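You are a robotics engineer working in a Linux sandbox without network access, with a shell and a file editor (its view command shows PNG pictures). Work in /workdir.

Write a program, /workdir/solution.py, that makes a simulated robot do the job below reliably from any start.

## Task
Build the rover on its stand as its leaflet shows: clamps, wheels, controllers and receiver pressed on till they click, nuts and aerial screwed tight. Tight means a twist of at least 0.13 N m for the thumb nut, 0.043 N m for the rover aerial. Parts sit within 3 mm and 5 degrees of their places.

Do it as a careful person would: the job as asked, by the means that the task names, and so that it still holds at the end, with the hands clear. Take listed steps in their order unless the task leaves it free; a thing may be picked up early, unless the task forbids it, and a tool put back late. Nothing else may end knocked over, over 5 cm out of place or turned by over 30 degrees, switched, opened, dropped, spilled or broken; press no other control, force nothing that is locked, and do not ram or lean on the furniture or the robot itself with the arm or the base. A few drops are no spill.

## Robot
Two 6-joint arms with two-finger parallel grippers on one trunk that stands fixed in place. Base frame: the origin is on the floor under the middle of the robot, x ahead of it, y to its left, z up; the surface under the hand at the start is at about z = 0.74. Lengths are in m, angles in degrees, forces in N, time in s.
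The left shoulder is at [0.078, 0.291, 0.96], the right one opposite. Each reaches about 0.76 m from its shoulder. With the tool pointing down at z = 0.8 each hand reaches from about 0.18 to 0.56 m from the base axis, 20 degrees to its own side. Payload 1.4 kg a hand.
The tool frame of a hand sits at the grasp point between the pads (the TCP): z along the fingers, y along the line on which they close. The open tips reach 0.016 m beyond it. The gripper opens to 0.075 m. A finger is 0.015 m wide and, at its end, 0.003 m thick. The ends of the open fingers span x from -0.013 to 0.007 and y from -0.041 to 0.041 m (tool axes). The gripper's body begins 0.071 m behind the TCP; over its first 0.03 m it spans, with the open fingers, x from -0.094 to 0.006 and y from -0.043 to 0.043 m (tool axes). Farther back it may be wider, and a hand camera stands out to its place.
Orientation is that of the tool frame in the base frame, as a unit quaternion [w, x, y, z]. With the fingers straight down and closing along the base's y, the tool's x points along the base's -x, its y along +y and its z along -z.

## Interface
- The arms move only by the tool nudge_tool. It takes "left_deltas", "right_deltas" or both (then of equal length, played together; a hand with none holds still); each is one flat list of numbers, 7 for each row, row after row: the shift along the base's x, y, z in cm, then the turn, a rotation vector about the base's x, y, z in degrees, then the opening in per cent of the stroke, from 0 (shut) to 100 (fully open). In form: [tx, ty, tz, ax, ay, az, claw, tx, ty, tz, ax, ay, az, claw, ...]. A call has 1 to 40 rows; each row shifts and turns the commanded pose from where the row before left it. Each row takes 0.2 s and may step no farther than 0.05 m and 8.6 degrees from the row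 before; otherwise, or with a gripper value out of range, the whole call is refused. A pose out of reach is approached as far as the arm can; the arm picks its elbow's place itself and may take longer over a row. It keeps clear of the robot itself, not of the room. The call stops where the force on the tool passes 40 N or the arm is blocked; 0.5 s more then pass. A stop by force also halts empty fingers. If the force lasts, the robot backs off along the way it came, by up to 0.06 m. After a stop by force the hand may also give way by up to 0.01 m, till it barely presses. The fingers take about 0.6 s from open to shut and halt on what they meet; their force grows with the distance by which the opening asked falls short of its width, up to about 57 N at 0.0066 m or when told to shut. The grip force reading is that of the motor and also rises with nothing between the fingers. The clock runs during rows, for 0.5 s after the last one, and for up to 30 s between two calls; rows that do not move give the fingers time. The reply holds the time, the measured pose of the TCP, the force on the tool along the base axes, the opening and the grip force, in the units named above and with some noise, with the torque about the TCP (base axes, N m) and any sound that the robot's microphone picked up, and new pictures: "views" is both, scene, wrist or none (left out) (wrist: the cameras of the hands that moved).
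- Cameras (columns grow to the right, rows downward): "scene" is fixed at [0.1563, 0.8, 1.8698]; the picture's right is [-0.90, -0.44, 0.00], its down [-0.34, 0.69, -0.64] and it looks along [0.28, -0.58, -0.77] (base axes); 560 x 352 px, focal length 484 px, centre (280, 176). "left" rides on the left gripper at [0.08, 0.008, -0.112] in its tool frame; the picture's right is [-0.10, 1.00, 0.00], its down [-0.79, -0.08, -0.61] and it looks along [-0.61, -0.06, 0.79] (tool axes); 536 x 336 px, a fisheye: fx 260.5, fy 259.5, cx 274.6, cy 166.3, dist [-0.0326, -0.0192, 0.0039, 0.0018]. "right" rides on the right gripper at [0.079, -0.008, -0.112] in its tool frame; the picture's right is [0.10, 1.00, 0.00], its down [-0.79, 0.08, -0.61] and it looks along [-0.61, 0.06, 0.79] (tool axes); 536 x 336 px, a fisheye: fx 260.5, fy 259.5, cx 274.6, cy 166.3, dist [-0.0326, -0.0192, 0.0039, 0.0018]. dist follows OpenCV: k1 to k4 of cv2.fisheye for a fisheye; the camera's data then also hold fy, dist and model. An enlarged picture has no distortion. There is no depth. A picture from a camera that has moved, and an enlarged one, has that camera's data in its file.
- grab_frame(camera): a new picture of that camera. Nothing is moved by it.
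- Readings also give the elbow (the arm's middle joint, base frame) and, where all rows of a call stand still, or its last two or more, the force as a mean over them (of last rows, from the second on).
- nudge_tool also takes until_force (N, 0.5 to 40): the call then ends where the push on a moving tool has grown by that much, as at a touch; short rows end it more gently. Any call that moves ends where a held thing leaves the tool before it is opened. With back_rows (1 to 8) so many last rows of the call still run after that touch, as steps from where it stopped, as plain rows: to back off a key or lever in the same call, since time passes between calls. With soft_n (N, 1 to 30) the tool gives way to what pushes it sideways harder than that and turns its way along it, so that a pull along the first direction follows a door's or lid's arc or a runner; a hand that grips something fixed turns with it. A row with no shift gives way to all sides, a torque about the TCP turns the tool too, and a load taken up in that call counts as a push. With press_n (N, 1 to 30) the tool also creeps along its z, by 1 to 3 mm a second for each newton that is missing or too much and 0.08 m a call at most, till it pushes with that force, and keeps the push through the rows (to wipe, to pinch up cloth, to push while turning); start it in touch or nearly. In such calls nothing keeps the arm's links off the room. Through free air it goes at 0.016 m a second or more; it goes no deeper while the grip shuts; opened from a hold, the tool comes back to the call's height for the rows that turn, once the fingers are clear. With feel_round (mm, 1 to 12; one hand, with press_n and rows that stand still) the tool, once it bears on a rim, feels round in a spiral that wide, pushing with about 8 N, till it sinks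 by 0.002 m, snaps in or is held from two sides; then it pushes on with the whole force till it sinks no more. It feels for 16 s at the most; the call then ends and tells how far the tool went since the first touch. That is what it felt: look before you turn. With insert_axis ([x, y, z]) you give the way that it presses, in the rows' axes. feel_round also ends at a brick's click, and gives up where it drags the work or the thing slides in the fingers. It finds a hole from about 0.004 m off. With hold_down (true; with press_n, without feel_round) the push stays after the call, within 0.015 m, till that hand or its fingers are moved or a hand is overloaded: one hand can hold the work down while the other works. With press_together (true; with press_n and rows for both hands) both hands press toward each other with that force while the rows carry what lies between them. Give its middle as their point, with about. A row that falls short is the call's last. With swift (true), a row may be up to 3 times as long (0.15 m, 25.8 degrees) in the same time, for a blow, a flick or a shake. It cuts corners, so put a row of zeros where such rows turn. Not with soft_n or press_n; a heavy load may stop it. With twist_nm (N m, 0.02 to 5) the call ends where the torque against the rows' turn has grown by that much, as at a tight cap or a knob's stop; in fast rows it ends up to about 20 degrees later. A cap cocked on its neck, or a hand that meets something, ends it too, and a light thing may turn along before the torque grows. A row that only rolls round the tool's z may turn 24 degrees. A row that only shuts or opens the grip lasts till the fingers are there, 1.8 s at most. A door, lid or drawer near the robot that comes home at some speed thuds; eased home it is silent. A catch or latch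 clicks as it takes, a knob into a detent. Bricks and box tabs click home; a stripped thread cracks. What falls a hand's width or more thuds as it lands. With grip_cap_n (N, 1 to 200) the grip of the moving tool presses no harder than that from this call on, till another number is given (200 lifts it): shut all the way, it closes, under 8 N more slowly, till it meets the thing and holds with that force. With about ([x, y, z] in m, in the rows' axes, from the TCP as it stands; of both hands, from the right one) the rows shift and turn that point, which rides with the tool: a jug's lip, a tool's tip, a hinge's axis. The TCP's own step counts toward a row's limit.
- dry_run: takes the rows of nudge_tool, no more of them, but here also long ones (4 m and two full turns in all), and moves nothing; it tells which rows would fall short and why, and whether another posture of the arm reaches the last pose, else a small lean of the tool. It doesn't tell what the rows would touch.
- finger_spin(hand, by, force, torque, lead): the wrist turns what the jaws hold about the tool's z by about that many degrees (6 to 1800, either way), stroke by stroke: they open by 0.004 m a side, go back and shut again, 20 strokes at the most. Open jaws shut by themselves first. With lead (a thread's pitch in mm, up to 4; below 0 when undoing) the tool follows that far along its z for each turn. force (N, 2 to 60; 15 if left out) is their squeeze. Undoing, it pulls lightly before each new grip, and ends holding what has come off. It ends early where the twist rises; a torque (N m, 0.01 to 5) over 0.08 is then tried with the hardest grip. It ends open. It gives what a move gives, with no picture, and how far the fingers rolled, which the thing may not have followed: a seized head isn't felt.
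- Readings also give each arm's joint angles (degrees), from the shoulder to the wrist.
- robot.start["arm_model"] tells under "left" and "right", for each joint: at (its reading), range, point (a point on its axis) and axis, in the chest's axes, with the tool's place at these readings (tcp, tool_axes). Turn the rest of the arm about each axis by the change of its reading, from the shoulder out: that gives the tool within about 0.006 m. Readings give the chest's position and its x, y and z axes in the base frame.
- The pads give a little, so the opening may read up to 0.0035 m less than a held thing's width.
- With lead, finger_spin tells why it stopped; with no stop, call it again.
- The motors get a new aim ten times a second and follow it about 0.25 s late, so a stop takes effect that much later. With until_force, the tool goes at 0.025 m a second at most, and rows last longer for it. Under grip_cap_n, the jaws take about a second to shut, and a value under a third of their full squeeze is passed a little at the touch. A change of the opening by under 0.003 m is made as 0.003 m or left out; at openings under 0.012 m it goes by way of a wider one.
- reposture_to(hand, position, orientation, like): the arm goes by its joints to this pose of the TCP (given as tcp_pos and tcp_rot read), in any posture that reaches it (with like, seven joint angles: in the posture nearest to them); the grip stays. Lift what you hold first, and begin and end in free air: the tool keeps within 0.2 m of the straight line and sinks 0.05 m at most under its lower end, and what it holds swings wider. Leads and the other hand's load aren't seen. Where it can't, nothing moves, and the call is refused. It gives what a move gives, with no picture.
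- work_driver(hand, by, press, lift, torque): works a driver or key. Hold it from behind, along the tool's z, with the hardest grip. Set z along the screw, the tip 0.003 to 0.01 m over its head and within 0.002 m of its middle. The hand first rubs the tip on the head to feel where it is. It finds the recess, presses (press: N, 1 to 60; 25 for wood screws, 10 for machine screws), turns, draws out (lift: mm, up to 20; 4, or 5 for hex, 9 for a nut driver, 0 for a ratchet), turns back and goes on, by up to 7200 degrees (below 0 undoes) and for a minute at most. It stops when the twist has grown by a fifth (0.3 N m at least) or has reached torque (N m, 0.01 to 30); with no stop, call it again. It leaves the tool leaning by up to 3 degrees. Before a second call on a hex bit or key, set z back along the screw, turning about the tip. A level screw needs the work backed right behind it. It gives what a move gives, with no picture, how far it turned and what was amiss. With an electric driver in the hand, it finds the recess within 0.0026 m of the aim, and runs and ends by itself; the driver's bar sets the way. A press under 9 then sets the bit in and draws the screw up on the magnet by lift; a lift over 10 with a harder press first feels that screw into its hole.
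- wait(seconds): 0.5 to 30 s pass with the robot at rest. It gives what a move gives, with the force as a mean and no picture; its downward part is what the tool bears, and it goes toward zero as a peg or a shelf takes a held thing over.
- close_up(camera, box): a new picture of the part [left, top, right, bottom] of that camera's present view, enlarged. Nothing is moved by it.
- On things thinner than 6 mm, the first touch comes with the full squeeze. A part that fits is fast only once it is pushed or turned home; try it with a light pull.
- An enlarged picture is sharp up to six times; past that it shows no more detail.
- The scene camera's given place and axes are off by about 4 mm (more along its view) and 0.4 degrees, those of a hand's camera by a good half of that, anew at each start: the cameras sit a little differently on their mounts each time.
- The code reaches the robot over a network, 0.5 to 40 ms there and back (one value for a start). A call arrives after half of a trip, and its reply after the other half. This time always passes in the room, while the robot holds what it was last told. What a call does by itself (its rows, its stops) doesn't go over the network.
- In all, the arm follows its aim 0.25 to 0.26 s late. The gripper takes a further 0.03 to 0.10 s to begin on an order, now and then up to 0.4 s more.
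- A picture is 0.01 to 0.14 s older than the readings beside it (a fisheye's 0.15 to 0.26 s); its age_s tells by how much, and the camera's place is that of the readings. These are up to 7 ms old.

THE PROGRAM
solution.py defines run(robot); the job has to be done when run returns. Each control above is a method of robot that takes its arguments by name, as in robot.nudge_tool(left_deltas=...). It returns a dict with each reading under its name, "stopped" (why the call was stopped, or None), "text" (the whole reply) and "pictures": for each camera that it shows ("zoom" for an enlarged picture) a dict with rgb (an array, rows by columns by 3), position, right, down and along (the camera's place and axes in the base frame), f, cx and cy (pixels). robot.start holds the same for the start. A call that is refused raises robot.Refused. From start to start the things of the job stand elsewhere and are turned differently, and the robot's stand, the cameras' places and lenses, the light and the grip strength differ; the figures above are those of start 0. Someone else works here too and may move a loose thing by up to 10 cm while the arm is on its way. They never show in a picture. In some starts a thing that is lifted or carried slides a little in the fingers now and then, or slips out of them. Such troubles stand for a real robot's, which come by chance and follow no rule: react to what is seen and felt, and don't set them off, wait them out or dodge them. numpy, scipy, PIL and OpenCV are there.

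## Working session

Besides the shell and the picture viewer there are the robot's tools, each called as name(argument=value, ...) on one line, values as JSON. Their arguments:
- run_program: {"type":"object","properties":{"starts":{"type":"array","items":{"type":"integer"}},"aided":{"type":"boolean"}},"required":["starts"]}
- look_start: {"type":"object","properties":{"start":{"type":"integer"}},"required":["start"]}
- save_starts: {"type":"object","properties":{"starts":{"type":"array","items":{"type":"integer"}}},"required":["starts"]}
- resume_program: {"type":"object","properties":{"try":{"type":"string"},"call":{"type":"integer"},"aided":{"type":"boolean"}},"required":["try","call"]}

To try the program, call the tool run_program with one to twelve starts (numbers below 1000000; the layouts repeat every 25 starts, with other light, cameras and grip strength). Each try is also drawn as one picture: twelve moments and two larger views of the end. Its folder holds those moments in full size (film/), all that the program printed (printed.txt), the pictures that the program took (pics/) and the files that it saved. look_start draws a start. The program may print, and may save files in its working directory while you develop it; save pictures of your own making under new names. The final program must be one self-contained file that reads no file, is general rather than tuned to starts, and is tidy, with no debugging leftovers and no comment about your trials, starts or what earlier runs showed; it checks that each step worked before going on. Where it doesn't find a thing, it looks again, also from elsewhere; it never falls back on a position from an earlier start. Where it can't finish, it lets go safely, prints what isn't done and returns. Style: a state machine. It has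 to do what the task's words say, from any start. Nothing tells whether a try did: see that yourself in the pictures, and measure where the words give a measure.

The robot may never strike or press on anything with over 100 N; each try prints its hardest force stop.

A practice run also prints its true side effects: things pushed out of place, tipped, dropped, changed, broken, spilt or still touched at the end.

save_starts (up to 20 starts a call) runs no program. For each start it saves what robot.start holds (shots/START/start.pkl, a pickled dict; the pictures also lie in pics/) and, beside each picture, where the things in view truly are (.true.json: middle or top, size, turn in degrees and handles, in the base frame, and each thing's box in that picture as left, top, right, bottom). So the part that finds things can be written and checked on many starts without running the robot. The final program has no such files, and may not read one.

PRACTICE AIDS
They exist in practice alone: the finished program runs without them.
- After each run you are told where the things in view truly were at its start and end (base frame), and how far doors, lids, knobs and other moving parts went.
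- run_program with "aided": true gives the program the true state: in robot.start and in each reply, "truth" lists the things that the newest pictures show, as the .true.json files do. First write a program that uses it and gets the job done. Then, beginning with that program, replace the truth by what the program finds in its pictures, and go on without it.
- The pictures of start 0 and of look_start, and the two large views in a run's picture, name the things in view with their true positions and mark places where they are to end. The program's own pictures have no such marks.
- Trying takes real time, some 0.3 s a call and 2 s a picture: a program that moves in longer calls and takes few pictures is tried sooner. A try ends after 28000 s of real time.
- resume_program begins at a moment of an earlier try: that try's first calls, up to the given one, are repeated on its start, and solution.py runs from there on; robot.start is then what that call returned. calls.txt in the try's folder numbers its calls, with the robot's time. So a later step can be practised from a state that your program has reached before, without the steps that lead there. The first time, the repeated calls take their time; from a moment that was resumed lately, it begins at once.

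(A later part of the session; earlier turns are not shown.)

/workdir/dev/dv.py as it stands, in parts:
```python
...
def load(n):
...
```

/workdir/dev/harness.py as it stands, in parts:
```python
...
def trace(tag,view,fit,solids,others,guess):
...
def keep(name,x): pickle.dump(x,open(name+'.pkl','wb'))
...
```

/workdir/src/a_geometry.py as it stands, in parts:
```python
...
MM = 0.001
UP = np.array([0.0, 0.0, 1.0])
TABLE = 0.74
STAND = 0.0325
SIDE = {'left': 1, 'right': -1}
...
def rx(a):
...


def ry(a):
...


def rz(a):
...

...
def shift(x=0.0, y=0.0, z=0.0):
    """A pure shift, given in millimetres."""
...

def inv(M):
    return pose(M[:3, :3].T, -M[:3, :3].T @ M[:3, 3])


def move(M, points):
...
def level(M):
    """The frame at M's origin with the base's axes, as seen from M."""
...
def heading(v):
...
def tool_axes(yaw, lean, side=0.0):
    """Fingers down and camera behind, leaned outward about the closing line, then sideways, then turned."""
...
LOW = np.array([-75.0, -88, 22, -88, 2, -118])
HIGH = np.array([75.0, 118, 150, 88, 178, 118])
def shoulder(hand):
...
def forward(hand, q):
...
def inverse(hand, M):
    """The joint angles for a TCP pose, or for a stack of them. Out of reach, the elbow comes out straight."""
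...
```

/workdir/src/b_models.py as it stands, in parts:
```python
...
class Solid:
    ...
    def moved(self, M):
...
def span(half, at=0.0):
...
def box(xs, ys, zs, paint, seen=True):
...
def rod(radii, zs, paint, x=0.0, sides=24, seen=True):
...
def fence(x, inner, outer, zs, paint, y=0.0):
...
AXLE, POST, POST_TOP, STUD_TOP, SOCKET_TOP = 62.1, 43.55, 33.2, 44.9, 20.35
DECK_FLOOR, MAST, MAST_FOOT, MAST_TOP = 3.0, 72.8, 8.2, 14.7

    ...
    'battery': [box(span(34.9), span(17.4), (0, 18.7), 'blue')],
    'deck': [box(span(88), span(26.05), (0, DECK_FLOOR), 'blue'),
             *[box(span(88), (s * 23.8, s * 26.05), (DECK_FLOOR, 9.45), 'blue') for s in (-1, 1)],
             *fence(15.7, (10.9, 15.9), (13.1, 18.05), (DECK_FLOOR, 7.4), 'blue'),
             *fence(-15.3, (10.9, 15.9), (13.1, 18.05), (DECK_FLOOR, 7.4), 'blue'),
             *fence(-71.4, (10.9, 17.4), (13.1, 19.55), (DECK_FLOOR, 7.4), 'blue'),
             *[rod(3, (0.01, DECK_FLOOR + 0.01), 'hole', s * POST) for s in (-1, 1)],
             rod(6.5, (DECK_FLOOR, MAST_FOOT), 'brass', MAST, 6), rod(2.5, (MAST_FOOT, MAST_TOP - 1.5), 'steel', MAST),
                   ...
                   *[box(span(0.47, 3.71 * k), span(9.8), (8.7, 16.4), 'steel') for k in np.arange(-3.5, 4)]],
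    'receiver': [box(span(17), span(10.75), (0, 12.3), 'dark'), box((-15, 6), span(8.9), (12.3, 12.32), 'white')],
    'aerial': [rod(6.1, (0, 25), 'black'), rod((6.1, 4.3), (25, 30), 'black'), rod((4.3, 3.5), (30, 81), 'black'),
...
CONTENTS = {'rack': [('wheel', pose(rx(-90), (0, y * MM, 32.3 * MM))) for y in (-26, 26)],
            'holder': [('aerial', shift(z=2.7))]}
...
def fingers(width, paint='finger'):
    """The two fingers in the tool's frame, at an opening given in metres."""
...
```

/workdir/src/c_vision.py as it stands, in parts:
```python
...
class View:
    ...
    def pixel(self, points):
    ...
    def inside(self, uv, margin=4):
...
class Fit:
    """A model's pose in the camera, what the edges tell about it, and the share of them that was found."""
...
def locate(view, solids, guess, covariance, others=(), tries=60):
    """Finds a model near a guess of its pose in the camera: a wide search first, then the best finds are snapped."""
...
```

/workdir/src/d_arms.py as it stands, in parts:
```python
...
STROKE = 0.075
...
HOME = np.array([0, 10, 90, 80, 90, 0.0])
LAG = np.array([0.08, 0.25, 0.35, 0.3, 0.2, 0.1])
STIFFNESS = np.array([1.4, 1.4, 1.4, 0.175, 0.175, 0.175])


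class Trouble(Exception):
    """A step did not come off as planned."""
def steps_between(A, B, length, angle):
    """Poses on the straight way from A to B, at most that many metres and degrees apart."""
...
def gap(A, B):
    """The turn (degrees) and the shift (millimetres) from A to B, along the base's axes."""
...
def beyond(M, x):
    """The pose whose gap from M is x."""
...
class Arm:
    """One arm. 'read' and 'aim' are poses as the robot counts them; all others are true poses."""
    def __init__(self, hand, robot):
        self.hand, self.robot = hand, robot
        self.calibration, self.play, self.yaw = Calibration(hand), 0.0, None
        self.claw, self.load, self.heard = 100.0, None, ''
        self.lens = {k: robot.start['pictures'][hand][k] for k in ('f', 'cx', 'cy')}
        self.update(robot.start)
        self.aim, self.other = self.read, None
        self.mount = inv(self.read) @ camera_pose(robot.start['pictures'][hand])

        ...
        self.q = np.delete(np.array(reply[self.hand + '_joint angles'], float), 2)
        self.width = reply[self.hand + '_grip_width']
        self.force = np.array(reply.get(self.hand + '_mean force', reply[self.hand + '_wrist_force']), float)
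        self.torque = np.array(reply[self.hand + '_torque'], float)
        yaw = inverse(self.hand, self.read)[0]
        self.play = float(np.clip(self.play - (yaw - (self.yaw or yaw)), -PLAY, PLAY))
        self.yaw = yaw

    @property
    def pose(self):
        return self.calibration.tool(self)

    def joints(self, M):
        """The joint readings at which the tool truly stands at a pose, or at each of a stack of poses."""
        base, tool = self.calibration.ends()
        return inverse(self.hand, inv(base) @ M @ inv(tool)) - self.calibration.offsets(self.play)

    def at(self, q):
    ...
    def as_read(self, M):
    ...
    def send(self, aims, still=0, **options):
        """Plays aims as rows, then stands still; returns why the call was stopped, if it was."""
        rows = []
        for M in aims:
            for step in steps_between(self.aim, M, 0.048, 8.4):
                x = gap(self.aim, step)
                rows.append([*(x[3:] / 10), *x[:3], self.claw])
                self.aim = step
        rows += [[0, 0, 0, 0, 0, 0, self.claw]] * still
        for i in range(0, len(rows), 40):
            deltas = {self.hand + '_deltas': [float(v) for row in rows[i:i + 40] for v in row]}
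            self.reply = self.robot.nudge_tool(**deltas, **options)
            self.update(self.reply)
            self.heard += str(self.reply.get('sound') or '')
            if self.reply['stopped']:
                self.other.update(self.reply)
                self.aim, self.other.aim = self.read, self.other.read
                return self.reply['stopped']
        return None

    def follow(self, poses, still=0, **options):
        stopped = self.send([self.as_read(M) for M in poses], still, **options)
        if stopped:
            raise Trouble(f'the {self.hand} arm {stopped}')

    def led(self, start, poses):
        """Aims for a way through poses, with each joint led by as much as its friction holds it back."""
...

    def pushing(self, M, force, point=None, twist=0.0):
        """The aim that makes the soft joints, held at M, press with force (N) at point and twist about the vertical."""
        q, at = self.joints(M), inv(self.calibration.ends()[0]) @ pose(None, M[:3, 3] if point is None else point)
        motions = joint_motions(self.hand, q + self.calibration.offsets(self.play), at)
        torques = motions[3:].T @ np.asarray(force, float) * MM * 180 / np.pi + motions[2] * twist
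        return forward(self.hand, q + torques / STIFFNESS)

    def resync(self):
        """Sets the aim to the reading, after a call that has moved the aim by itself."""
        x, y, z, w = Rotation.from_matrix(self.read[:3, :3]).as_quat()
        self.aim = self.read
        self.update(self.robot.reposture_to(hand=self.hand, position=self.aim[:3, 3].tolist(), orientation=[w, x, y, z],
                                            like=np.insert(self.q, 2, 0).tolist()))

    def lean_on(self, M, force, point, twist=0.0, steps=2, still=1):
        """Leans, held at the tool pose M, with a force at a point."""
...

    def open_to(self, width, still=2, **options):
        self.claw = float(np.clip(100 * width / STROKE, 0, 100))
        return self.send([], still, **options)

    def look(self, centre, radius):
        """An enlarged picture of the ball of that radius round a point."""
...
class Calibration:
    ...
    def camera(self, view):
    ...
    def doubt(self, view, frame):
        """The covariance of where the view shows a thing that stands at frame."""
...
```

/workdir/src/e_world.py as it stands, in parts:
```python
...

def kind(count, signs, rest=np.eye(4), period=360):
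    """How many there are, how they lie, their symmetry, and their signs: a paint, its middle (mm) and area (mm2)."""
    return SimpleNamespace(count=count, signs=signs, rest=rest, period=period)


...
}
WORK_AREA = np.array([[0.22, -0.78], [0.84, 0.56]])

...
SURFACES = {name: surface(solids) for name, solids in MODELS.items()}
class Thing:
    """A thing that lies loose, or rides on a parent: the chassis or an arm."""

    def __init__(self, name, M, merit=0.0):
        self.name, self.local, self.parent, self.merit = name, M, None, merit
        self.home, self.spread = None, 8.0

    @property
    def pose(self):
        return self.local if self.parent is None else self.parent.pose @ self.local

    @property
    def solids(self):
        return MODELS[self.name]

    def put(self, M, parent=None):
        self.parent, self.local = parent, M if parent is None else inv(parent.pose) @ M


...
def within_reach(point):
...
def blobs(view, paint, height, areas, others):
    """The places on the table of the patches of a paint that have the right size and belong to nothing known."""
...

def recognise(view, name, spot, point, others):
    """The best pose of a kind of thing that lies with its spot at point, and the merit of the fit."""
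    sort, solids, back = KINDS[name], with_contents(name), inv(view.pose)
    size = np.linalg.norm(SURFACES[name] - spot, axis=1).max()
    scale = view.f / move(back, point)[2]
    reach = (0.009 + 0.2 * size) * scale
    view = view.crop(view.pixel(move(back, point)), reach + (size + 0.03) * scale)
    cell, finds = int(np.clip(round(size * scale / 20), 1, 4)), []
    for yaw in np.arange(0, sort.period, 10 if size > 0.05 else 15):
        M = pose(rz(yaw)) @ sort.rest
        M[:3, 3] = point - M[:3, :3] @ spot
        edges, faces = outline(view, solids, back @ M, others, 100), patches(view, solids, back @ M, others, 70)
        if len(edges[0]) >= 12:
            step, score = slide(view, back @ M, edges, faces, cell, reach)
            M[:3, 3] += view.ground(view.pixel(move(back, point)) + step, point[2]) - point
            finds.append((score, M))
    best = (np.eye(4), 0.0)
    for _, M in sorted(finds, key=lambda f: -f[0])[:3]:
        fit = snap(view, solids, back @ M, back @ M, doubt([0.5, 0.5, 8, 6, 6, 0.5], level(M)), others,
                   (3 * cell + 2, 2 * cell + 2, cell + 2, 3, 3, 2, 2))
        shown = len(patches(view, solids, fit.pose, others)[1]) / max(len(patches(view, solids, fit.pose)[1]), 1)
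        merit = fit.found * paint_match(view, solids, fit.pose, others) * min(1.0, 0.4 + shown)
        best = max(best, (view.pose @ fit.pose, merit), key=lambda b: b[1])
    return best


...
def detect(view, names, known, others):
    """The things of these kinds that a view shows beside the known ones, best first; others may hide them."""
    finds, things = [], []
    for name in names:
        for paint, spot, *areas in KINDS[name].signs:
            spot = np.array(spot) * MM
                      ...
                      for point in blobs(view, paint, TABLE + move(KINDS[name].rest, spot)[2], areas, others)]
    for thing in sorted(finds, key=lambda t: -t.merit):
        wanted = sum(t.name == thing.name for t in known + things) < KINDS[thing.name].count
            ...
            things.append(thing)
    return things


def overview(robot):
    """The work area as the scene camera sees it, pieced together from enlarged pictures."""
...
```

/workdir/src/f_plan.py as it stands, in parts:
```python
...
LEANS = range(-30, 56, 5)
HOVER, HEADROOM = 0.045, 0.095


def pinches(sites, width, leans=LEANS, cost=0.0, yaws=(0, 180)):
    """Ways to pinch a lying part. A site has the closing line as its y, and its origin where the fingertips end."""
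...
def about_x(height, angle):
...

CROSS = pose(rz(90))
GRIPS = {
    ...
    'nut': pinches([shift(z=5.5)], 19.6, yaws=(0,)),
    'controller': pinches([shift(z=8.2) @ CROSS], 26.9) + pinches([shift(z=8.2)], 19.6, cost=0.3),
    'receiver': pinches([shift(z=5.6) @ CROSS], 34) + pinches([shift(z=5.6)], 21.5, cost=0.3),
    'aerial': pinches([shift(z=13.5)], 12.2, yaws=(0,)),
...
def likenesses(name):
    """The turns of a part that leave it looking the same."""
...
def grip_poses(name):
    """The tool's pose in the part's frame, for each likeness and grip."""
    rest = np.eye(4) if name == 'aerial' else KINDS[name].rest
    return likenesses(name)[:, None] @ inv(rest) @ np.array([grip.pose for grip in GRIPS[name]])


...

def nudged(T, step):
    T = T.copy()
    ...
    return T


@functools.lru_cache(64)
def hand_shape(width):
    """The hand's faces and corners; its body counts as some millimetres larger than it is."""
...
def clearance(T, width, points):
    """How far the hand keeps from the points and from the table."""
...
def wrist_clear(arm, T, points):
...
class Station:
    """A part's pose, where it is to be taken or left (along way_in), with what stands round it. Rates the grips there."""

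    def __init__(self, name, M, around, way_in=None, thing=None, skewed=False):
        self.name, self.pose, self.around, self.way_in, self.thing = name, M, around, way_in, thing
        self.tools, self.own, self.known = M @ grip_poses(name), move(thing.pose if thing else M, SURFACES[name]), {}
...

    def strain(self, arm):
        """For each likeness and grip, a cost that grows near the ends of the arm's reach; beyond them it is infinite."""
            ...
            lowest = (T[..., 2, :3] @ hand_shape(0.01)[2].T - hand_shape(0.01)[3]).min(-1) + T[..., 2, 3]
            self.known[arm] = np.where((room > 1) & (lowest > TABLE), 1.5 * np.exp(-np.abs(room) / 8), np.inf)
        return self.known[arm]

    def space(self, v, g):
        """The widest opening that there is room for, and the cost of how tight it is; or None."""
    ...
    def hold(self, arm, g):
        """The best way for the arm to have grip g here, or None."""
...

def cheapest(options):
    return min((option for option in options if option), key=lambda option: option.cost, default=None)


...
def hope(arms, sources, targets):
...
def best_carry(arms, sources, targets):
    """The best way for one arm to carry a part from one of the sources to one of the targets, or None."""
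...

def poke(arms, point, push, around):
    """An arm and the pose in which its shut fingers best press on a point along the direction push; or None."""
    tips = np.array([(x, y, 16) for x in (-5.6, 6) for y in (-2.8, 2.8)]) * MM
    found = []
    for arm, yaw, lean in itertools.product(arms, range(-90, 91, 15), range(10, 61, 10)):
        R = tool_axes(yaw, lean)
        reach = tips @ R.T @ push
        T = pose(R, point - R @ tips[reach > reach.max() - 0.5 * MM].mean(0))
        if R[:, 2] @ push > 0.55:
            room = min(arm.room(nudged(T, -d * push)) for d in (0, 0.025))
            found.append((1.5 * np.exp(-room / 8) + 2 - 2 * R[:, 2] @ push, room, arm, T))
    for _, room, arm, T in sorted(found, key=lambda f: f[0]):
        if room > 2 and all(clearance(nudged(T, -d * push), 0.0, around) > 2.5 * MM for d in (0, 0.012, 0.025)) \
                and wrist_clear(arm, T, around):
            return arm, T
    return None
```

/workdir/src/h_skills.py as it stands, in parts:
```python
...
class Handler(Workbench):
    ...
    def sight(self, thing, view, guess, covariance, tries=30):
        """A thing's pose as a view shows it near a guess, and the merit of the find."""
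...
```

View /tmp/a.png

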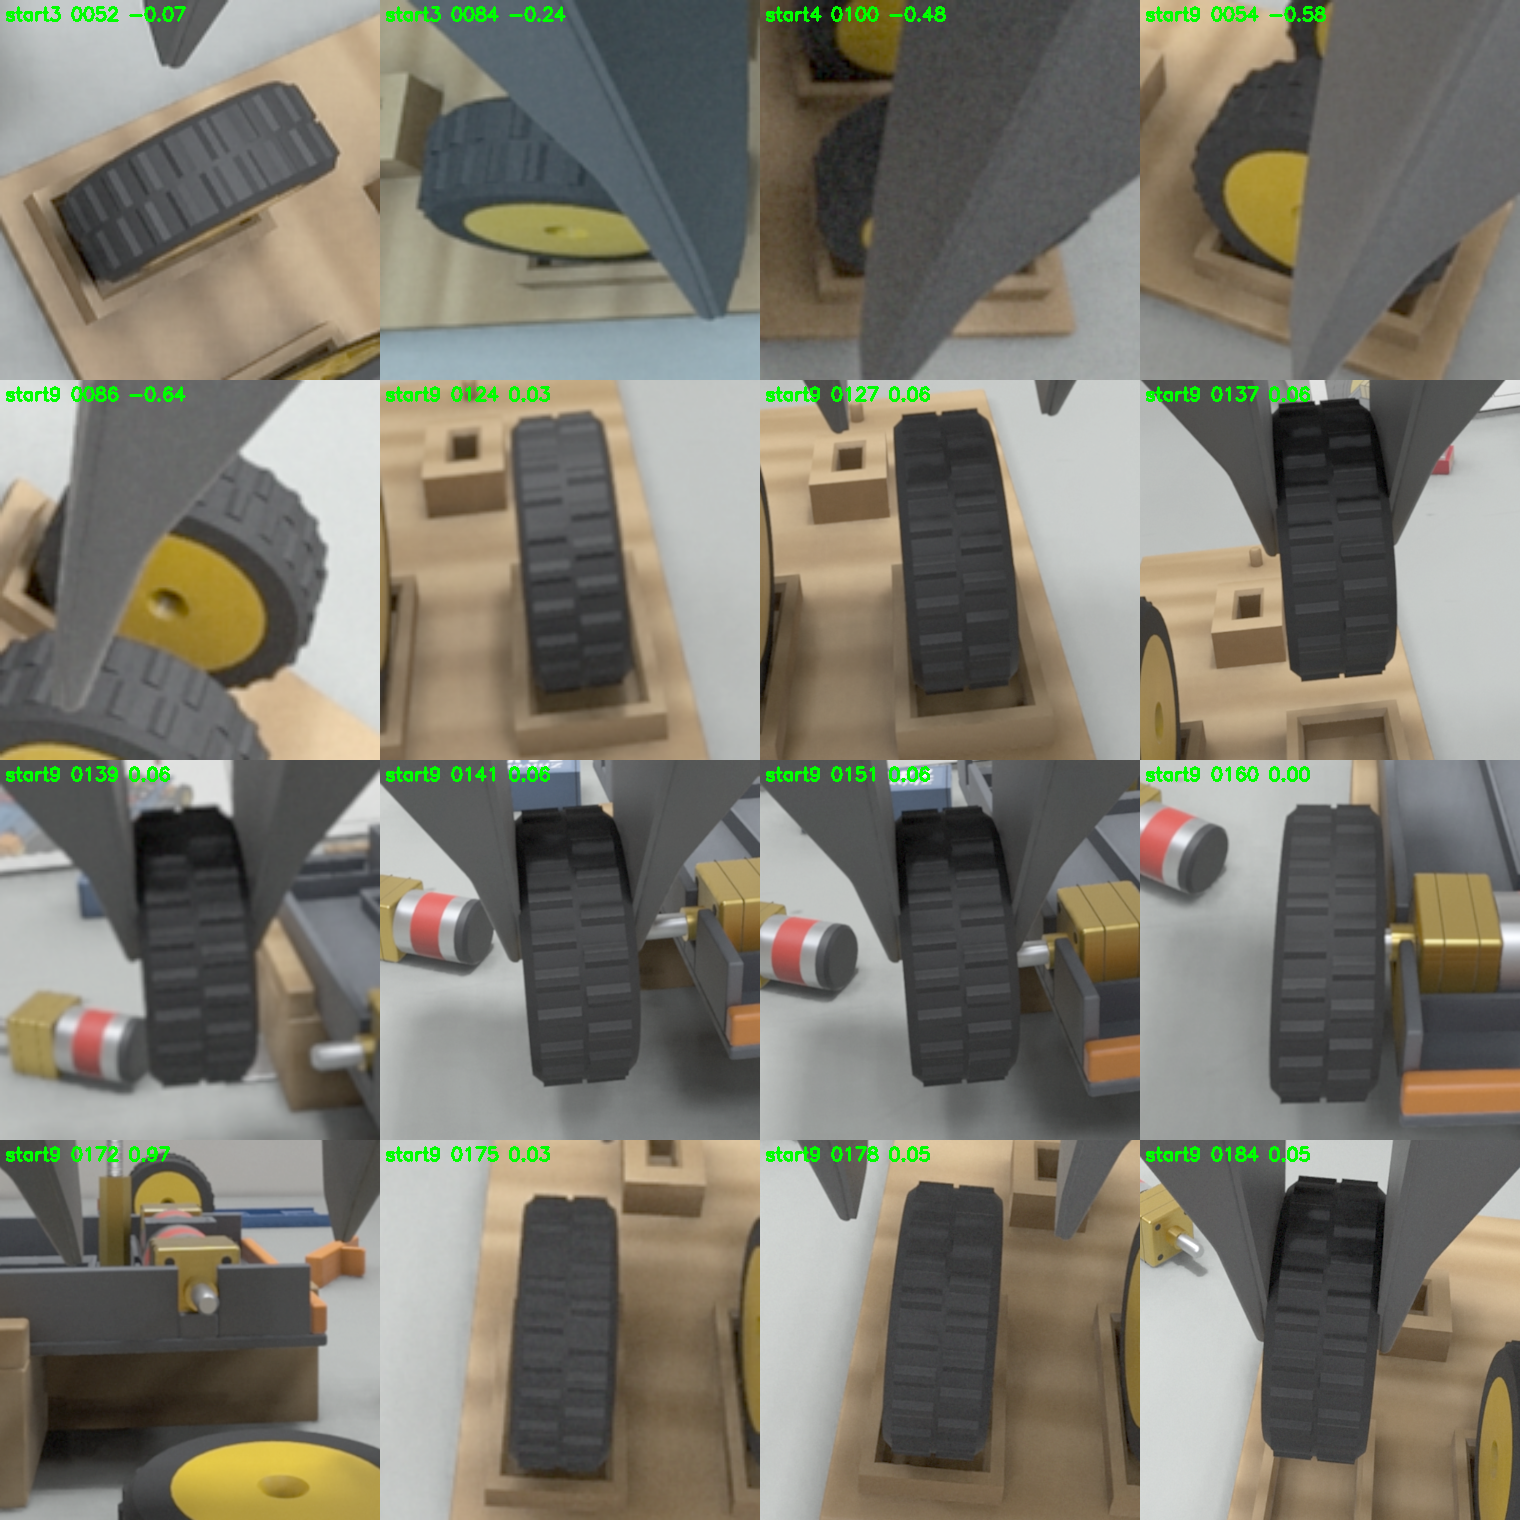

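```bash
cd /workdir/src; cp -r ../src /tmp/src_016; python - <<'E'
import re
def sub(f,a,b,n=1):
    s=open(f).read(); assert a in s,(f,a); open(f,'w').write(s.replace(a,b,n))
def between(f,a,b,new):
    s=open(f).read(); i=s.index(a); j=s.index(b,i); open(f,'w').write(s[:i]+new+s[j:])
# geometry
sub('a_geometry.py','def inv(M):','''def nudged(M, step):
    """A pose, or a stack of poses, shifted along the base's axes."""
    M = M.copy()
    M[..., :3, 3] += step
    return M


def inv(M):''')
between('f_plan.py','def nudged(','@functools.lru_cache(64)','')
# models
sub('b_models.py',"3.0, 72.8, 8.2, 14.7","3.0, 73.1, 8.2, 14.7\nCONTROLLER_X, RECEIVER_X = 15.95, -71.45")
between('b_models.py',"             *fence(15.7,","             *[rod(3, (0.01","""             *[s for x in (CONTROLLER_X, -CONTROLLER_X) for s in fence(x, (11.35, 15.85), (13.6, 18.1), (DECK_FLOOR, 7.3), 'blue')],
             *fence(RECEIVER_X, (10.85, 17.3), (13.05, 19.55), (DECK_FLOOR, 7.3), 'blue'),
""")
sub('b_models.py',"span(88), span(26.05), (0, DECK_FLOOR)","span(88), span(26), (0, DECK_FLOOR)")
sub('b_models.py',"(s * 23.8, s * 26.05), (DECK_FLOOR, 9.45)","(s * 23.7, s * 26), (DECK_FLOOR, 9.5)")
sub('b_models.py',"[box(span(17), span(10.75), (0, 12.3), 'dark'), box((-15, 6), span(8.9), (12.3, 12.32), 'white')]","[box(span(16.9), span(10.9), (0, 13.7), 'dark'), box((-14.95, 6), span(9), (13.7, 13.72), 'white')]")
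# arms
sub('d_arms.py',"[0.08, 0.25, 0.35, 0.3, 0.2, 0.1]","[0.11, 0.33, 0.16, 0.13, 0.14, 0.14]")
sub('d_arms.py',"STIFFNESS = np.array([1.4, 1.4, 1.4, 0.175, 0.175, 0.175])","STIFFNESS = np.array([1.4, 1.4, 1.4, 0.175, 0.175, 0.175])\nLONGEST_LEAD = 0.11")
sub('d_arms.py',"self.claw, self.load, self.heard = 100.0, None, ''","self.claw, self.load, self.clicked, self.sag = 100.0, None, False, np.zeros(3)")
sub('d_arms.py',"            self.heard += str(self.reply.get('sound') or '')\n","            self.clicked |= 'click' in self.reply['text'].lower()\n")
between('d_arms.py',"    def follow(","    def pushing(",'''    def led(self, poses):
        """Aims for a way through poses, with each joint led by as much as its friction holds it back."""
        q = self.joints(np.array([self.pose, *poses]))
        ways = np.diff(q, axis=0)
        return [nudged(forward(self.hand, a), self.sag) for a in q[1:] + LAG * np.tanh(ways * len(ways) / 0.08)]

    def follow(self, poses, still=1):
        stopped = self.send(self.led(poses), still)
        if stopped:
            raise Trouble(f'the {self.hand} arm {stopped}')

    def line(self, M, step=0.012, still=1):
        self.follow(steps_between(self.pose, M, step, 400 * step), still)

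    def allow_for(self, miss):
        self.sag = np.clip(self.sag + 0.4 * miss, -2.5 * MM, 2.5 * MM)

    def settle(self, M, slack, point=np.eye(4), tries=3):
        """Goes to M anew until a frame on the tool rests within slack (millimetres along the base's axes) of its place."""
        for _ in range(tries):
            miss = (M @ point - self.pose @ point)[:3, 3]
            if (np.abs(miss) < np.array(slack) * MM).all():
                break
            self.allow_for(miss)
            self.line(M, still=0)

''')
between('d_arms.py',"    def resync(","    def open_to(",'''    def lean_on(self, M, force, point, steps=2, still=1):
        """Leans, held at the tool pose M, with a force at a point."""
        way = gap(self.aim, self.pushing(M, force, point))
        return self.send([beyond(self.aim, way * k / steps) for k in range(1, steps + 1)], still)

    def press(self, M, push, point, most=32):
        """Presses at a point along the direction push, ever harder, until something clicks or the arm can do no more."""
        while np.linalg.norm(gap(self.as_read(M), self.pushing(M, most * push, point))[3:]) * MM > LONGEST_LEAD:
            most -= 0.5
        for force in np.linspace(0, most, int(most / 5) + 2)[1:]:
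            stopped = self.lean_on(M, force * push, point, steps=3)
            say('     press', force, gap(M, self.pose), self.force)  #dev
            if stopped or self.clicked or np.linalg.norm(np.cross(gap(M, self.pose)[3:], push)) > 7:
                break
        self.lean_on(M, 0.5 * push, point, steps=4)

''')
sub('d_arms.py',"""    def open_to(self, width, still=2, **options):
        self.claw = float(np.clip(100 * width / STROKE, 0, 100))
        return self.send([], still, **options)""","""    def open_to(self, width, still=2, **options):
        self.claw = float(np.clip(100 * width / STROKE, 0, 100))
        self.send([], still, **options)""")
# world
between('e_world.py',"def kind(","WORK_AREA =",'''def kind(count, signs, rests=((np.eye(3), 0),), period=360):
    """How many there are, their signs (a paint, its middle in mm, its area in mm2), the ways they lie, their symmetry."""
    return SimpleNamespace(count=count, signs=signs, rests=[shift(z=z) @ pose(R) for R, z in rests], period=period)


KINDS = {
    'chassis': kind(1, [('orange', (-90, 0, 4), 100, 1500), ('dark', (0, 0, 5), 9000, 40000)], [(None, STAND / MM)]),
    'rack': kind(2, [('wood', (62, 0, 5), 5000, 26000)]),
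    'holder': kind(1, [('wood', (0, 0, 5), 500, 3500)], period=90),
    'deck': kind(1, [('blue', (0, 0, 4), 3500, 16000)]),
    'battery': kind(1, [('blue', (0, 0, 12), 900, 5500)], period=180),
    'clamp': kind(2, [('orange', (0, 0, 3), 250, 2400)], [(rx(90), 7.85)]),
    'motor': kind(4, [('red', (0, 0, -14.6), 50, 600)], [(ry(90), 9.9)]),
    'nut': kind(2, [('red', (0, 0, 7), 120, 900)], period=10),
    'controller': kind(2, [('red', (0, 0, 5), 50, 1500), ('any', (0, 0, 8), 200, 2400)], period=180),
    'receiver': kind(1, [('dark', (0, 0, 7), 200, 2000), ('any', (0, 0, 7), 300, 2400)]),
    'wheel': kind(4, [('yellow', (0, 0, 0), 200, 2500)], [(rx(-90), 27.3)], 180),
    'aerial': kind(1, [('black', (0, 0, 30), 300, 2500)], [(None, 0), (ry(90), 6)]),
}
''')
between('e_world.py',"    def __init__(self, name, M, merit=0.0):","    @property",'''    def __init__(self, name, M, merit=0.0, rest=None):
        self.name, self.local, self.parent, self.merit, self.rest = name, M, None, merit, rest
        self.home, self.spread = None, 8.0

''')
sub('e_world.py','''"""A thing that lies loose, or rides on a parent: the chassis or an arm."""''','''"""A thing that lies loose (on the table, in one of its rests), or rides on a parent: the chassis or an arm."""''')
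sub('e_world.py',"def recognise(view, name, spot, point, others):","def recognise(view, name, rest, spot, point, others):")
sub('e_world.py',"M = pose(rz(yaw)) @ sort.rest","M = pose(rz(yaw)) @ rest")
between('e_world.py',"        for paint, spot, *areas in KINDS[name].signs:","    for thing in sorted(finds",'''        for (paint, spot, *areas), rest in itertools.product(KINDS[name].signs, KINDS[name].rests):
            spot = np.array(spot) * MM
            finds += [Thing(name, *recognise(view, name, rest, spot, point, others), rest)
                      for point in blobs(view, paint, TABLE + move(rest, spot)[2], areas, others)]
''')
# plan
between('f_plan.py',"CROSS = pose","TURNS =",'''def shaft_pinches():
    """Pinches of a motor's shaft, each as near to the collar as the outline of the fingers allows."""
    face = np.array([(x, 0, z) for z in np.arange(-5, 16.1) for x in (6, np.interp(z, (-5.5, 16), (-22, -5.6)))]) * MM
    grips = pinches([about_x(9.9, roll) @ shift(z=-5.5) for roll in range(-40, 50, 10)], 5, range(-30, 31, 10))
    for grip in grips:
        x, y, z = move(grip.pose, face).T / MM
        grip.pose = shift(20.3 - x[np.hypot(y, z - 9.9) < 4].min()) @ grip.pose
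    return grips


CROSS = pose(rz(90))
GRIPS = {
    'motor': shaft_pinches()
    + pinches([about_x(9.9, roll) @ shift(-13, 0, -3) for roll in range(-30, 31, 10)], 20, range(-30, 51, 10), 0.5)
    + pinches([shift(-8, 0, 5) @ CROSS], 41.1, cost=1),
    'clamp': pinches([shift(x, -4.2, 2.5) for x in (-32, -26, -16, 16, 26, 32)], 8.4, range(-35, 51, 5)),
    'wheel': pinches([shift(x, 0, 36) for x in (-8, 0, 8)], 20),
    'battery': pinches([shift(0, 0, 8)], 34.8) + pinches([shift(x, 0, 8) for x in (-22, 22)], 34.8, cost=1)
    + pinches([shift(0, 0, 8) @ CROSS], 69.8, cost=2),
    'deck': pinches([shift(0, 0, 1.8)], 52) + pinches([shift(x, 0, 1.8) for x in (-30, 30)], 52, cost=0.5)
    + pinches([shift(x, 0, 1.8) for x in (-65, 65)], 52, cost=1.5),
    'nut': pinches([shift(z=5.5)], 19.6, yaws=(0,)),
    'controller': pinches([shift(z=9.5) @ CROSS], 26.9) + pinches([shift(z=9.5)], 19.6, cost=0.3),
    'receiver': pinches([shift(z=6.5) @ CROSS], 33.8) + pinches([shift(z=6.5)], 21.8, cost=0.3),
    'aerial': pinches([shift(z=15)], 12.2, yaws=(0,)),
}
''')
sub('f_plan.py',"""    rest = np.eye(4) if name == 'aerial' else KINDS[name].rest
    return likenesses(name)[:, None] @ inv(rest) @""","""    return likenesses(name)[:, None] @ inv(KINDS[name].rests[0]) @""")
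sub('f_plan.py',"def __init__(self, name, M, around, way_in=None, thing=None, skewed=False):\n        self.name, self.pose, self.around, self.way_in, self.thing = name, M, around, way_in, thing",
 "def __init__(self, name, M, around, way_in=None, thing=None, skewed=False, turning=False):\n        self.name, self.pose, self.around, self.way_in, self.thing, self.turning = name, M, around, way_in, thing, turning")
sub('f_plan.py',"""            self.known[arm] = np.where((room > 1) & (lowest > TABLE), 1.5 * np.exp(-np.abs(room) / 8), np.inf)
""","""            cost = np.where((room > 1) & (lowest > TABLE), 1.5 * np.exp(-np.abs(room) / 8), np.inf)
            self.known[arm] = np.maximum(cost, np.roll(cost, FIRST_TURN // 15, 0)) if self.turning else cost
""")
sub('f_plan.py',"HOVER, HEADROOM = 0.045, 0.095","HOVER, HEADROOM = 0.045, 0.095\nFIRST_TURN = 45")
s=open('f_plan.py').read(); s=s[:s.index('def poke(')]+'''def poke(arms, point, push, around):
    """An arm and the pose in which its shut fingers best press on a point along the direction push; or None."""
    tips = np.array([(x, y, 16) for x in (-5.6, 6) for y in (-2.8, 2.8)]) * MM
    found = []
    for yaw, lean, roll in itertools.product(range(-90, 91, 15), range(10, 71, 10), (0, -90, 90)):
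        R = tool_axes(yaw, lean) @ rz(roll)
        reach = tips @ R.T @ push
        T = pose(R, point - R @ tips[reach > reach.max() - 0.5 * MM].mean(0))
        for arm in arms if R[:, 2] @ push > 0.3 else ():
            room = min(arm.room(nudged(T, -d * push)) for d in (0, 0.025))
            found.append((1.5 * np.exp(-room / 8) + 2 - 2 * R[:, 2] @ push + abs(roll) / 300, room, arm, T))
    for _, room, arm, T in sorted(found, key=lambda f: f[0]):
        if room > 2 and all(clearance(nudged(T, -d * push), 0.0, around) > 2.5 * MM for d in (0, 0.012, 0.025)) \\
                and wrist_clear(arm, T, around):
            return arm, T
    return None


def longest_run(free):
    """The longest run of true entries, counted downward round a ring."""
    count, best = len(free), []
    for first in range(count):
        run = list(itertools.takewhile(lambda v: free[v], ((first - k) % count for k in range(count))))
        best = max(best, run, key=len)
    return best


def best_arc(arms, station):
    """An arm and its tool poses along the longest clockwise turn of a part on its stud."""
    options = [(longest_run(station.strain(arm)[:, g] < 1.1), arm, g) for arm in arms for g in range(station.tools.shape[1])]
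    best = (None, [])
    for run, arm, g in sorted(options, key=lambda option: -len(option[0])):
        if len(run) > len(best[1]):
            run = longest_run([v in run and bool(station.space(v, g)) and station.space(v, g)[1] < 0.8
                               and wrist_clear(arm, station.tools[v, g], station.around) for v in range(len(station.tools))])
            best = max(best, (arm, station.tools[run, g]), key=lambda b: len(b[1]))
    return best


def best_drag(arms, thing, around):
    """An arm and the two tool poses between which its shut fingers drag a part to a freer place; or None."""
    shape = move(thing.pose, SURFACES[thing.name])
    middle, others = shape.mean(0), cKDTree(around[:, :2])
    now, ways = others.query(shape[:, :2])[0].min(), []
    for angle, length in itertools.product(range(0, 360, 20), (0.03, 0.06, 0.09, 0.12)):
        way = rz(angle)[:, 0] * length
        room = [others.query(shape[::3, :2] + k * way[:2])[0].min() for k in np.linspace(0, 1, 10)[1:]]
        far = min(np.linalg.norm((middle + way - shoulder(hand))[:2]) for hand in SIDE)
        if min(room) > min(now, 6 * MM) and within_reach(middle + 1.2 * way):
            ways.append((max(far - 0.6, 0) * 30 - min(room[-1], 0.03) * 30 + 3 * length, way))
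    for _, way in sorted(ways, key=lambda w: w[0])[:8]:
        for ahead in (0, 0.008, 0.016):
            spot = middle + ahead * way / np.linalg.norm(way)
            top = shape[np.linalg.norm((shape - spot)[:, :2], axis=1) < 7 * MM, 2]
            arm, T = len(top) and poke(arms, np.r_[spot[:2], top.max()], -UP, around) or (None, None)
            if arm and arm.room(nudged(T, way)) > 2 and all(clearance(nudged(T, k * way), 0.0, around) > MM for k in (0.5, 1)):
                return arm, T, nudged(T, way)
    return None
'''
open('f_plan.py','w').write(s)
E
cat > g_job.py <<'E'
from f_plan import *  #dev


# ---------------------------------------------------------------- the job

PARK = np.array([0, -50, 110, 85, 90, 0.0])
STANCES = ((25, 0, 0), (25, 0, 70), (35, 35, 30), (55, 0, 0), (40, 0, 0, 0.22), (35, -35, -30), (25, 0, -70), (10, 0, 0))
SEARCH_ORDER = (('chassis',), ('rack',), ('holder', 'deck', 'battery'),
                ('clamp', 'motor', 'nut', 'controller', 'receiver', 'wheel', 'aerial'))
SWEEP = [(x, y) for i, y in enumerate((-0.09, -0.27, -0.45, 0.09, 0.27, 0.45)) for x in (0.38, 0.55, 0.72)[::(-1) ** i]]
THREADS = {'nut': SimpleNamespace(length=4.6, pitch=0.8, tight=0.13, grip=50),
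           'aerial': SimpleNamespace(length=4.6, pitch=0.8, tight=0.043, grip=28)}


class Seat:
    """A part's place on its base. The part comes from the side way, can first touch at the height rim (mm), is in
    its seat below the height inside, and is then left to rest, pressed till it clicks, poked home or screwed down."""

    def __init__(self, name, base, home, rim, inside, finish='rest', way=(0, 0, 1), poses=None):
        self.name, self.base, self.home, self.poses = name, base, home, poses or [home]
        self.rim, self.inside, self.finish, self.way = rim * MM, inside * MM, finish, np.array(way, float)
        self.thing, self.fast, self.done = None, False, False


def clamp_seat(x):
    """A clamp is held with a finger under it, so it is left with its peg half in, leaning away from the hand."""
    poses = [shift(x, 0, SOCKET_TOP - 3.8) @ pose(ry(10) @ rx(side)) @ shift(z=12) @ CROSS for side in (-4, 4)]
    return Seat('clamp', 'chassis', shift(x, 0, SOCKET_TOP) @ CROSS, 5, 1.8, 'poke', poses=poses)


def screw_seat(name, x, foot, top):
    """A threaded part is left where its thread begins."""
    start = foot + THREADS[name].length
    return Seat(name, 'deck', shift(x, 0, foot), top - start, (top - start) / 2, 'screw', poses=[shift(x, 0, start)])


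def leaflet():
    """The steps in the leaflet's order; within a step, the far places come first."""
    corners = list(itertools.product((AXLE, -AXLE), (1, -1)))
    return [*[Seat('motor', 'chassis', shift(x, s * 35.4, 10) @ pose(rz(90 * s) @ ry(90)), SOCKET_TOP, 2.5) for x, s in corners],
            clamp_seat(AXLE), clamp_seat(-AXLE),
            *[Seat('wheel', 'chassis', shift(x, s * 64, 10) @ pose(rz(90 - 90 * s) @ rx(-90)), 11, 6, 'click', (0, s, 0))
              for x, s in corners],
            Seat('battery', 'chassis', np.eye(4), 5.4, 2.7),
            Seat('deck', 'chassis', shift(z=POST_TOP), STUD_TOP - POST_TOP, 3),
            *[screw_seat('nut', x, DECK_FLOOR, STUD_TOP - POST_TOP) for x in (POST, -POST)],
            *[Seat('controller', 'deck', shift(x, 0, DECK_FLOOR) @ CROSS, 4.3, 2.8, 'click') for x in (CONTROLLER_X, -CONTROLLER_X)],
            Seat('receiver', 'deck', shift(RECEIVER_X, 0, DECK_FLOOR) @ CROSS, 4.3, 2.8, 'click'),
            screw_seat('aerial', MAST, MAST_FOOT, MAST_TOP)]


class Workbench:
    """The two arms and what is known of the things before them, with the basic moves and looks."""

    def __init__(self, robot):
        self.robot, self.arms = robot, [Arm(hand, robot) for hand in SIDE]
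        self.arms[0].other, self.arms[1].other = self.arms[::-1]
        self.things, self.frame = [], []

    @property
    def chassis(self):
        return self.frame[0]

    def loose(self, name):
        return [t for t in self.things if t.name == name and t.parent is None]

    def missing(self):
        return [name for name in KINDS if sum(t.name == name for t in self.things) < KINDS[name].count]

    def points(self, without=None):
        return np.vstack([move(t.pose, SURFACES[t.name]) for t in self.things if t is not without and t.parent not in self.arms])

    def bodies(self, view, *without):
        """All that may hide something in a view."""
        back = inv(view.pose)
        near = [t for t in self.things if t not in without
                and view.inside(view.pixel(move(back @ t.pose, SURFACES[t.name][::5])), -10).any()]
        hands = []
        if hasattr(view, 'arm'):
            other = view.arm.other
            hands = [(fingers(round(view.width, 4)), view.tool), (fingers(round(other.width, 4)), back @ other.pose)]
        return [(t.solids, back @ t.pose) for t in near] + hands

    # ------------------------------------------------------------ moving

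    def travel(self, arm, M, still=1):
        """Goes to M by the joints, with the other arm out of the way."""
        self.park(arm.other)
        self.swing(arm, M, still)

    def park(self, arm):
        if np.abs(inverse(arm.hand, arm.aim) - PARK).max() > 15:
            self.swing(arm, arm.at(PARK), 0)

    def swing(self, arm, M, still):
        """Keeps hand and load high enough over all that stands on the table."""
        shape = hand_shape(STROKE)[2]
        if arm.load:
            shape = np.vstack([shape, move(arm.load.local, SURFACES[arm.load.name][::10])])
        ceiling = max(TABLE + HEADROOM, self.points()[:, 2].max() + 0.02 if self.things else 0)
        start, end = arm.q, arm.joints(M)
        path = []
        for q in np.linspace(start, end, int(np.abs(end - start).max() / 6) + 2):
            P = arm.at(q)
            P = nudged(P, UP * max(0, ceiling - move(P, shape)[:, 2].min()))
            path.append(arm.at(np.clip(arm.joints(P), LOW, HIGH)))
        arm.sag = arm.sag / 2
        arm.follow(path + [M], still)

    def viewpoint(self, arm, target, lean, side=0.0, roll=0.0, distance=0.11):
        """A tool pose that shows the target, leaned as asked or as much more as the arm's reach needs."""
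        for more in range(0, 60, 5):
            R = tool_axes(heading(target - shoulder(arm.hand)), lean + more, side) @ rz(roll)
            M = pose(R, target - distance * R[:, 2])
            M[2, 3] += max(0, TABLE + HEADROOM - move(M, hand_shape(STROKE)[2])[:, 2].min())
            if arm.room(M) > 4:
                return M
        return None

    def nearest_arm(self, point):
        return min(self.arms, key=lambda arm: np.linalg.norm(point - shoulder(arm.hand)))

    # ------------------------------------------------------------ looking

    def sight_chassis(self, view, tries=12):
        """The chassis's pose as a hand's view shows it, or None. The arm's calibration learns from the sight."""
        calibration, known = view.arm.calibration, self.chassis.pose
        solids = self.chassis.solids + [s.moved(t.local) for t in self.frame[1:] for s in t.solids]
        guess, others = inv(view.pose) @ known, self.bodies(view, *self.frame)
        fit = locate(view, solids, guess, 2 * calibration.doubt(view, known) + doubt([0.1] * 3 + [0.4] * 3), others, tries)
        trace('chassis', view, fit, solids, others, guess)  #dev
        if fit.found < 0.5:
            return None
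        calibration.add(view, known, fit)
        view.pose = calibration.camera(view)
        return view.pose @ fit.pose

    def measure_camera(self, arm):
        """Finds how the camera sits on the hand from how it sees the fingers."""
        arm.open_to(0.03)
        view = arm.look(move(arm.pose, np.array([0, 0, -0.005])), 0.04)
        solids = fingers(round(view.width, 4), 'grey')
        fit = locate(view, solids, view.tool, doubt([0.2, 0.2, 0.2, 2, 2, 4], inv(view.tool)))
        trace('fingers', view, fit, solids, (), view.tool)  #dev
        arm.open_to(STROKE, 3)
        if fit.found > 0.4:
            tip = np.array([0, 0, 0.01])
            arm.calibration.camera_shift = tip - move(inv(view.tool) @ fit.pose, tip)

    def calibrate(self, arm):
        """Looks at the chassis from many sides; returns how often it was found."""
        target = move(self.chassis.pose, np.array([0, 0, 0.01]))
        stances = [M for M in (self.viewpoint(arm, target, *stance) for stance in STANCES) if M is not None]
        seen = 0
        for i, M in enumerate(stances):
            self.travel(arm, M, 2)
            if i == 0:
                self.measure_camera(arm)
            seen += self.sight_chassis(arm.look(target, 0.125), 150 if seen < 3 else 40) is not None
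        return seen

    def add(self, thing):
        """Notes a thing with what it holds. The wheels stand in their racks as they will sit on that side of the rover."""
        self.things.append(thing)
        say('   found', thing.name, thing.pose[:3, 3] / MM, thing.merit)  #dev
        if thing.name == 'chassis':
            thing.put(pose(rz(heading(thing.pose[:, 0])), (*thing.pose[:2, 3], TABLE + STAND)))
            self.frame = [thing]
        for name, M in CONTENTS.get(thing.name, []):
            if name in self.missing():
                if name == 'wheel' and thing.pose[1, 3] < self.chassis.pose[1, 3]:
                    M = M @ pose(ry(180))
                self.things.append(Thing(name, thing.pose @ M))
                self.things[-1].home = thing

    def discover(self, view):
        """Notes all missing things that a view shows."""
        for names in SEARCH_ORDER:
            if self.frame or 'chassis' in names:
                for thing in detect(view, [n for n in names if n in self.missing()], self.things, self.bodies(view)):
                    self.add(thing)

    def look_from_above(self):
        for arm in self.arms:
            self.park(arm)
        view = overview(self.robot)
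        keep(f'overview{len(self.things) or ""}', (view.rgb, view.f, view.centre, view.pose))  #dev
        self.discover(view)

    def look_round(self, point, lean=15):
        """Looks for missing things round a point on the table, with a hand's camera."""
        point = np.r_[point[:2], TABLE]
        arm = self.nearest_arm(point)
        M = self.viewpoint(arm, point, lean, distance=0.18)
        if M is not None:
            arm.claw = 100.0
            self.travel(arm, M, 2)
            view = arm.look(point, 0.17)
            trace('round', view, Fit(inv(view.pose) @ self.chassis.pose), self.chassis.solids, (), inv(view.pose) @ self.chassis.pose)  #dev
            self.discover(view)

    def sweep(self, names):
        """Looks over the whole table, patch by patch, until none of these kinds is missing."""
        for x, y in SWEEP:
            if set(names) & set(self.missing()):
                self.look_round((x, self.chassis.pose[1, 3] + y))

    # ------------------------------------------------------------ planning

    def staging_places(self, thing):
        """Poses on free parts of the table where a part can be laid down to be taken anew."""
        shape, around = SURFACES[thing.name][::7], cKDTree(self.points(thing)[:, :2])
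        sort, middle, places = KINDS[thing.name], self.chassis.pose[1, 3], []
        for yaw in range(0, 20 if thing.name in THREADS else sort.period, 20):
            spots = [pose(rz(yaw), (x, middle + y, TABLE)) @ sort.rests[0]
                     for x in np.arange(0.32, 0.57, 0.04) for y in np.arange(-0.42, 0.33, 0.04)]
            places += [M for M in spots if around.query(move(M, shape)[:, :2], distance_upper_bound=0.022)[0].min() > 1]
        return places[::1 + len(places) // 250]

    def base_of(self, seat):
        return next(t for t in self.frame if t.name == seat.base)

    def targets(self, seat):
        M, around = self.base_of(seat).pose, self.points(seat.thing)
        return [Station(seat.name, M @ P, around, M[:3, :3] @ seat.way, turning=seat.finish == 'screw') for P in seat.poses]

    def sources(self, things, skews):
        """The stations of loose parts; at a skew, the shutting fingers are left to turn the part by that much."""
        return [Station(t.name, t.pose @ level(t.pose) @ pose(rz(skew)) @ inv(level(t.pose)), self.points(t), thing=t,
                        skewed=skew != 0) for t in things for skew in skews if not (skew and t.home)]

    def by_stage(self, sources, targets):
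        """The best carry of a part to a staging place from which it can go to one of the targets."""
        thing, found = sources[0].thing, []
        around = self.points(thing)
        stages = [Station(thing.name, P, around, UP) for P in self.staging_places(thing)]
        costs = [hope(self.arms, sources, [s]) + hope(self.arms, [s], targets) for s in stages]
        for i in np.argsort(costs)[:min(np.isfinite(costs).sum(), 12)]:
            first = best_carry(self.arms, sources, [stages[i]])
            second = first and best_carry(self.arms, [Station(thing.name, stages[i].pose, around)], targets)
            if second:
                first.cost, first.staged = first.cost + second.cost, True
                found.append(first)
            if len(found) == 4:
                break
        return cheapest(found)

    def route(self, things, seat):
        """The next carry toward a seat: straight there if one grip suits both ends, else to a staging place."""
        targets = self.targets(seat)
        for skews in ((0,), (-15, 15), (-30, 30)):
            sources = [s for s in self.sources(things, skews) if s.can_take(self.arms)]
            direct = [s for s in sources if s.thing.rest is not None or s.thing.home]
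            best = best_carry(self.arms, direct, targets) if direct else None
            if best and best.cost < 4:
                return best
            for source in sorted(sources, key=lambda s: min(s.strain(arm).min() for arm in self.arms)):
                best = cheapest([best, self.by_stage([source], targets)])
                if best:
                    return best
        return None
E
python - <<'E'
s=open('/workdir/src/f_plan.py').read()
s=s.replace('''

def cheapest(''','''
    def can_take(self, arms):
        return any(self.hold(arm, g) for arm in arms for g in np.argsort(self.strain(arm).min(0)))


def cheapest(''',1)
open('/workdir/src/f_plan.py','w').write(s)
E
sed -n '/def hold/,/^def hopes/p' f_plan.py
```

```text
    def hold(self, arm, g):
        """The best way for the arm to have grip g here, or None."""
        strain = self.strain(arm)[:, g]
        for v in np.argsort(strain)[:min(np.isfinite(strain).sum(), 10)]:
            if self.space(v, g) and wrist_clear(arm, self.tools[v, g], self.around):
                opening, cost = self.space(v, g)
                return SimpleNamespace(thing=self.thing, tool=self.tools[v, g], part=self.pose @ likenesses(self.name)[v],
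                                       width=GRIPS[self.name][g].width, opening=opening, cost=cost + strain[v])
        return None

    def can_take(self, arms):
        return any(self.hold(arm, g) for arm in arms for g in np.argsort(self.strain(arm).min(0)))


def cheapest(options):
    return min((option for option in options if option), key=lambda option: option.cost, default=None)


def hopes(arms, sources, targets):
```

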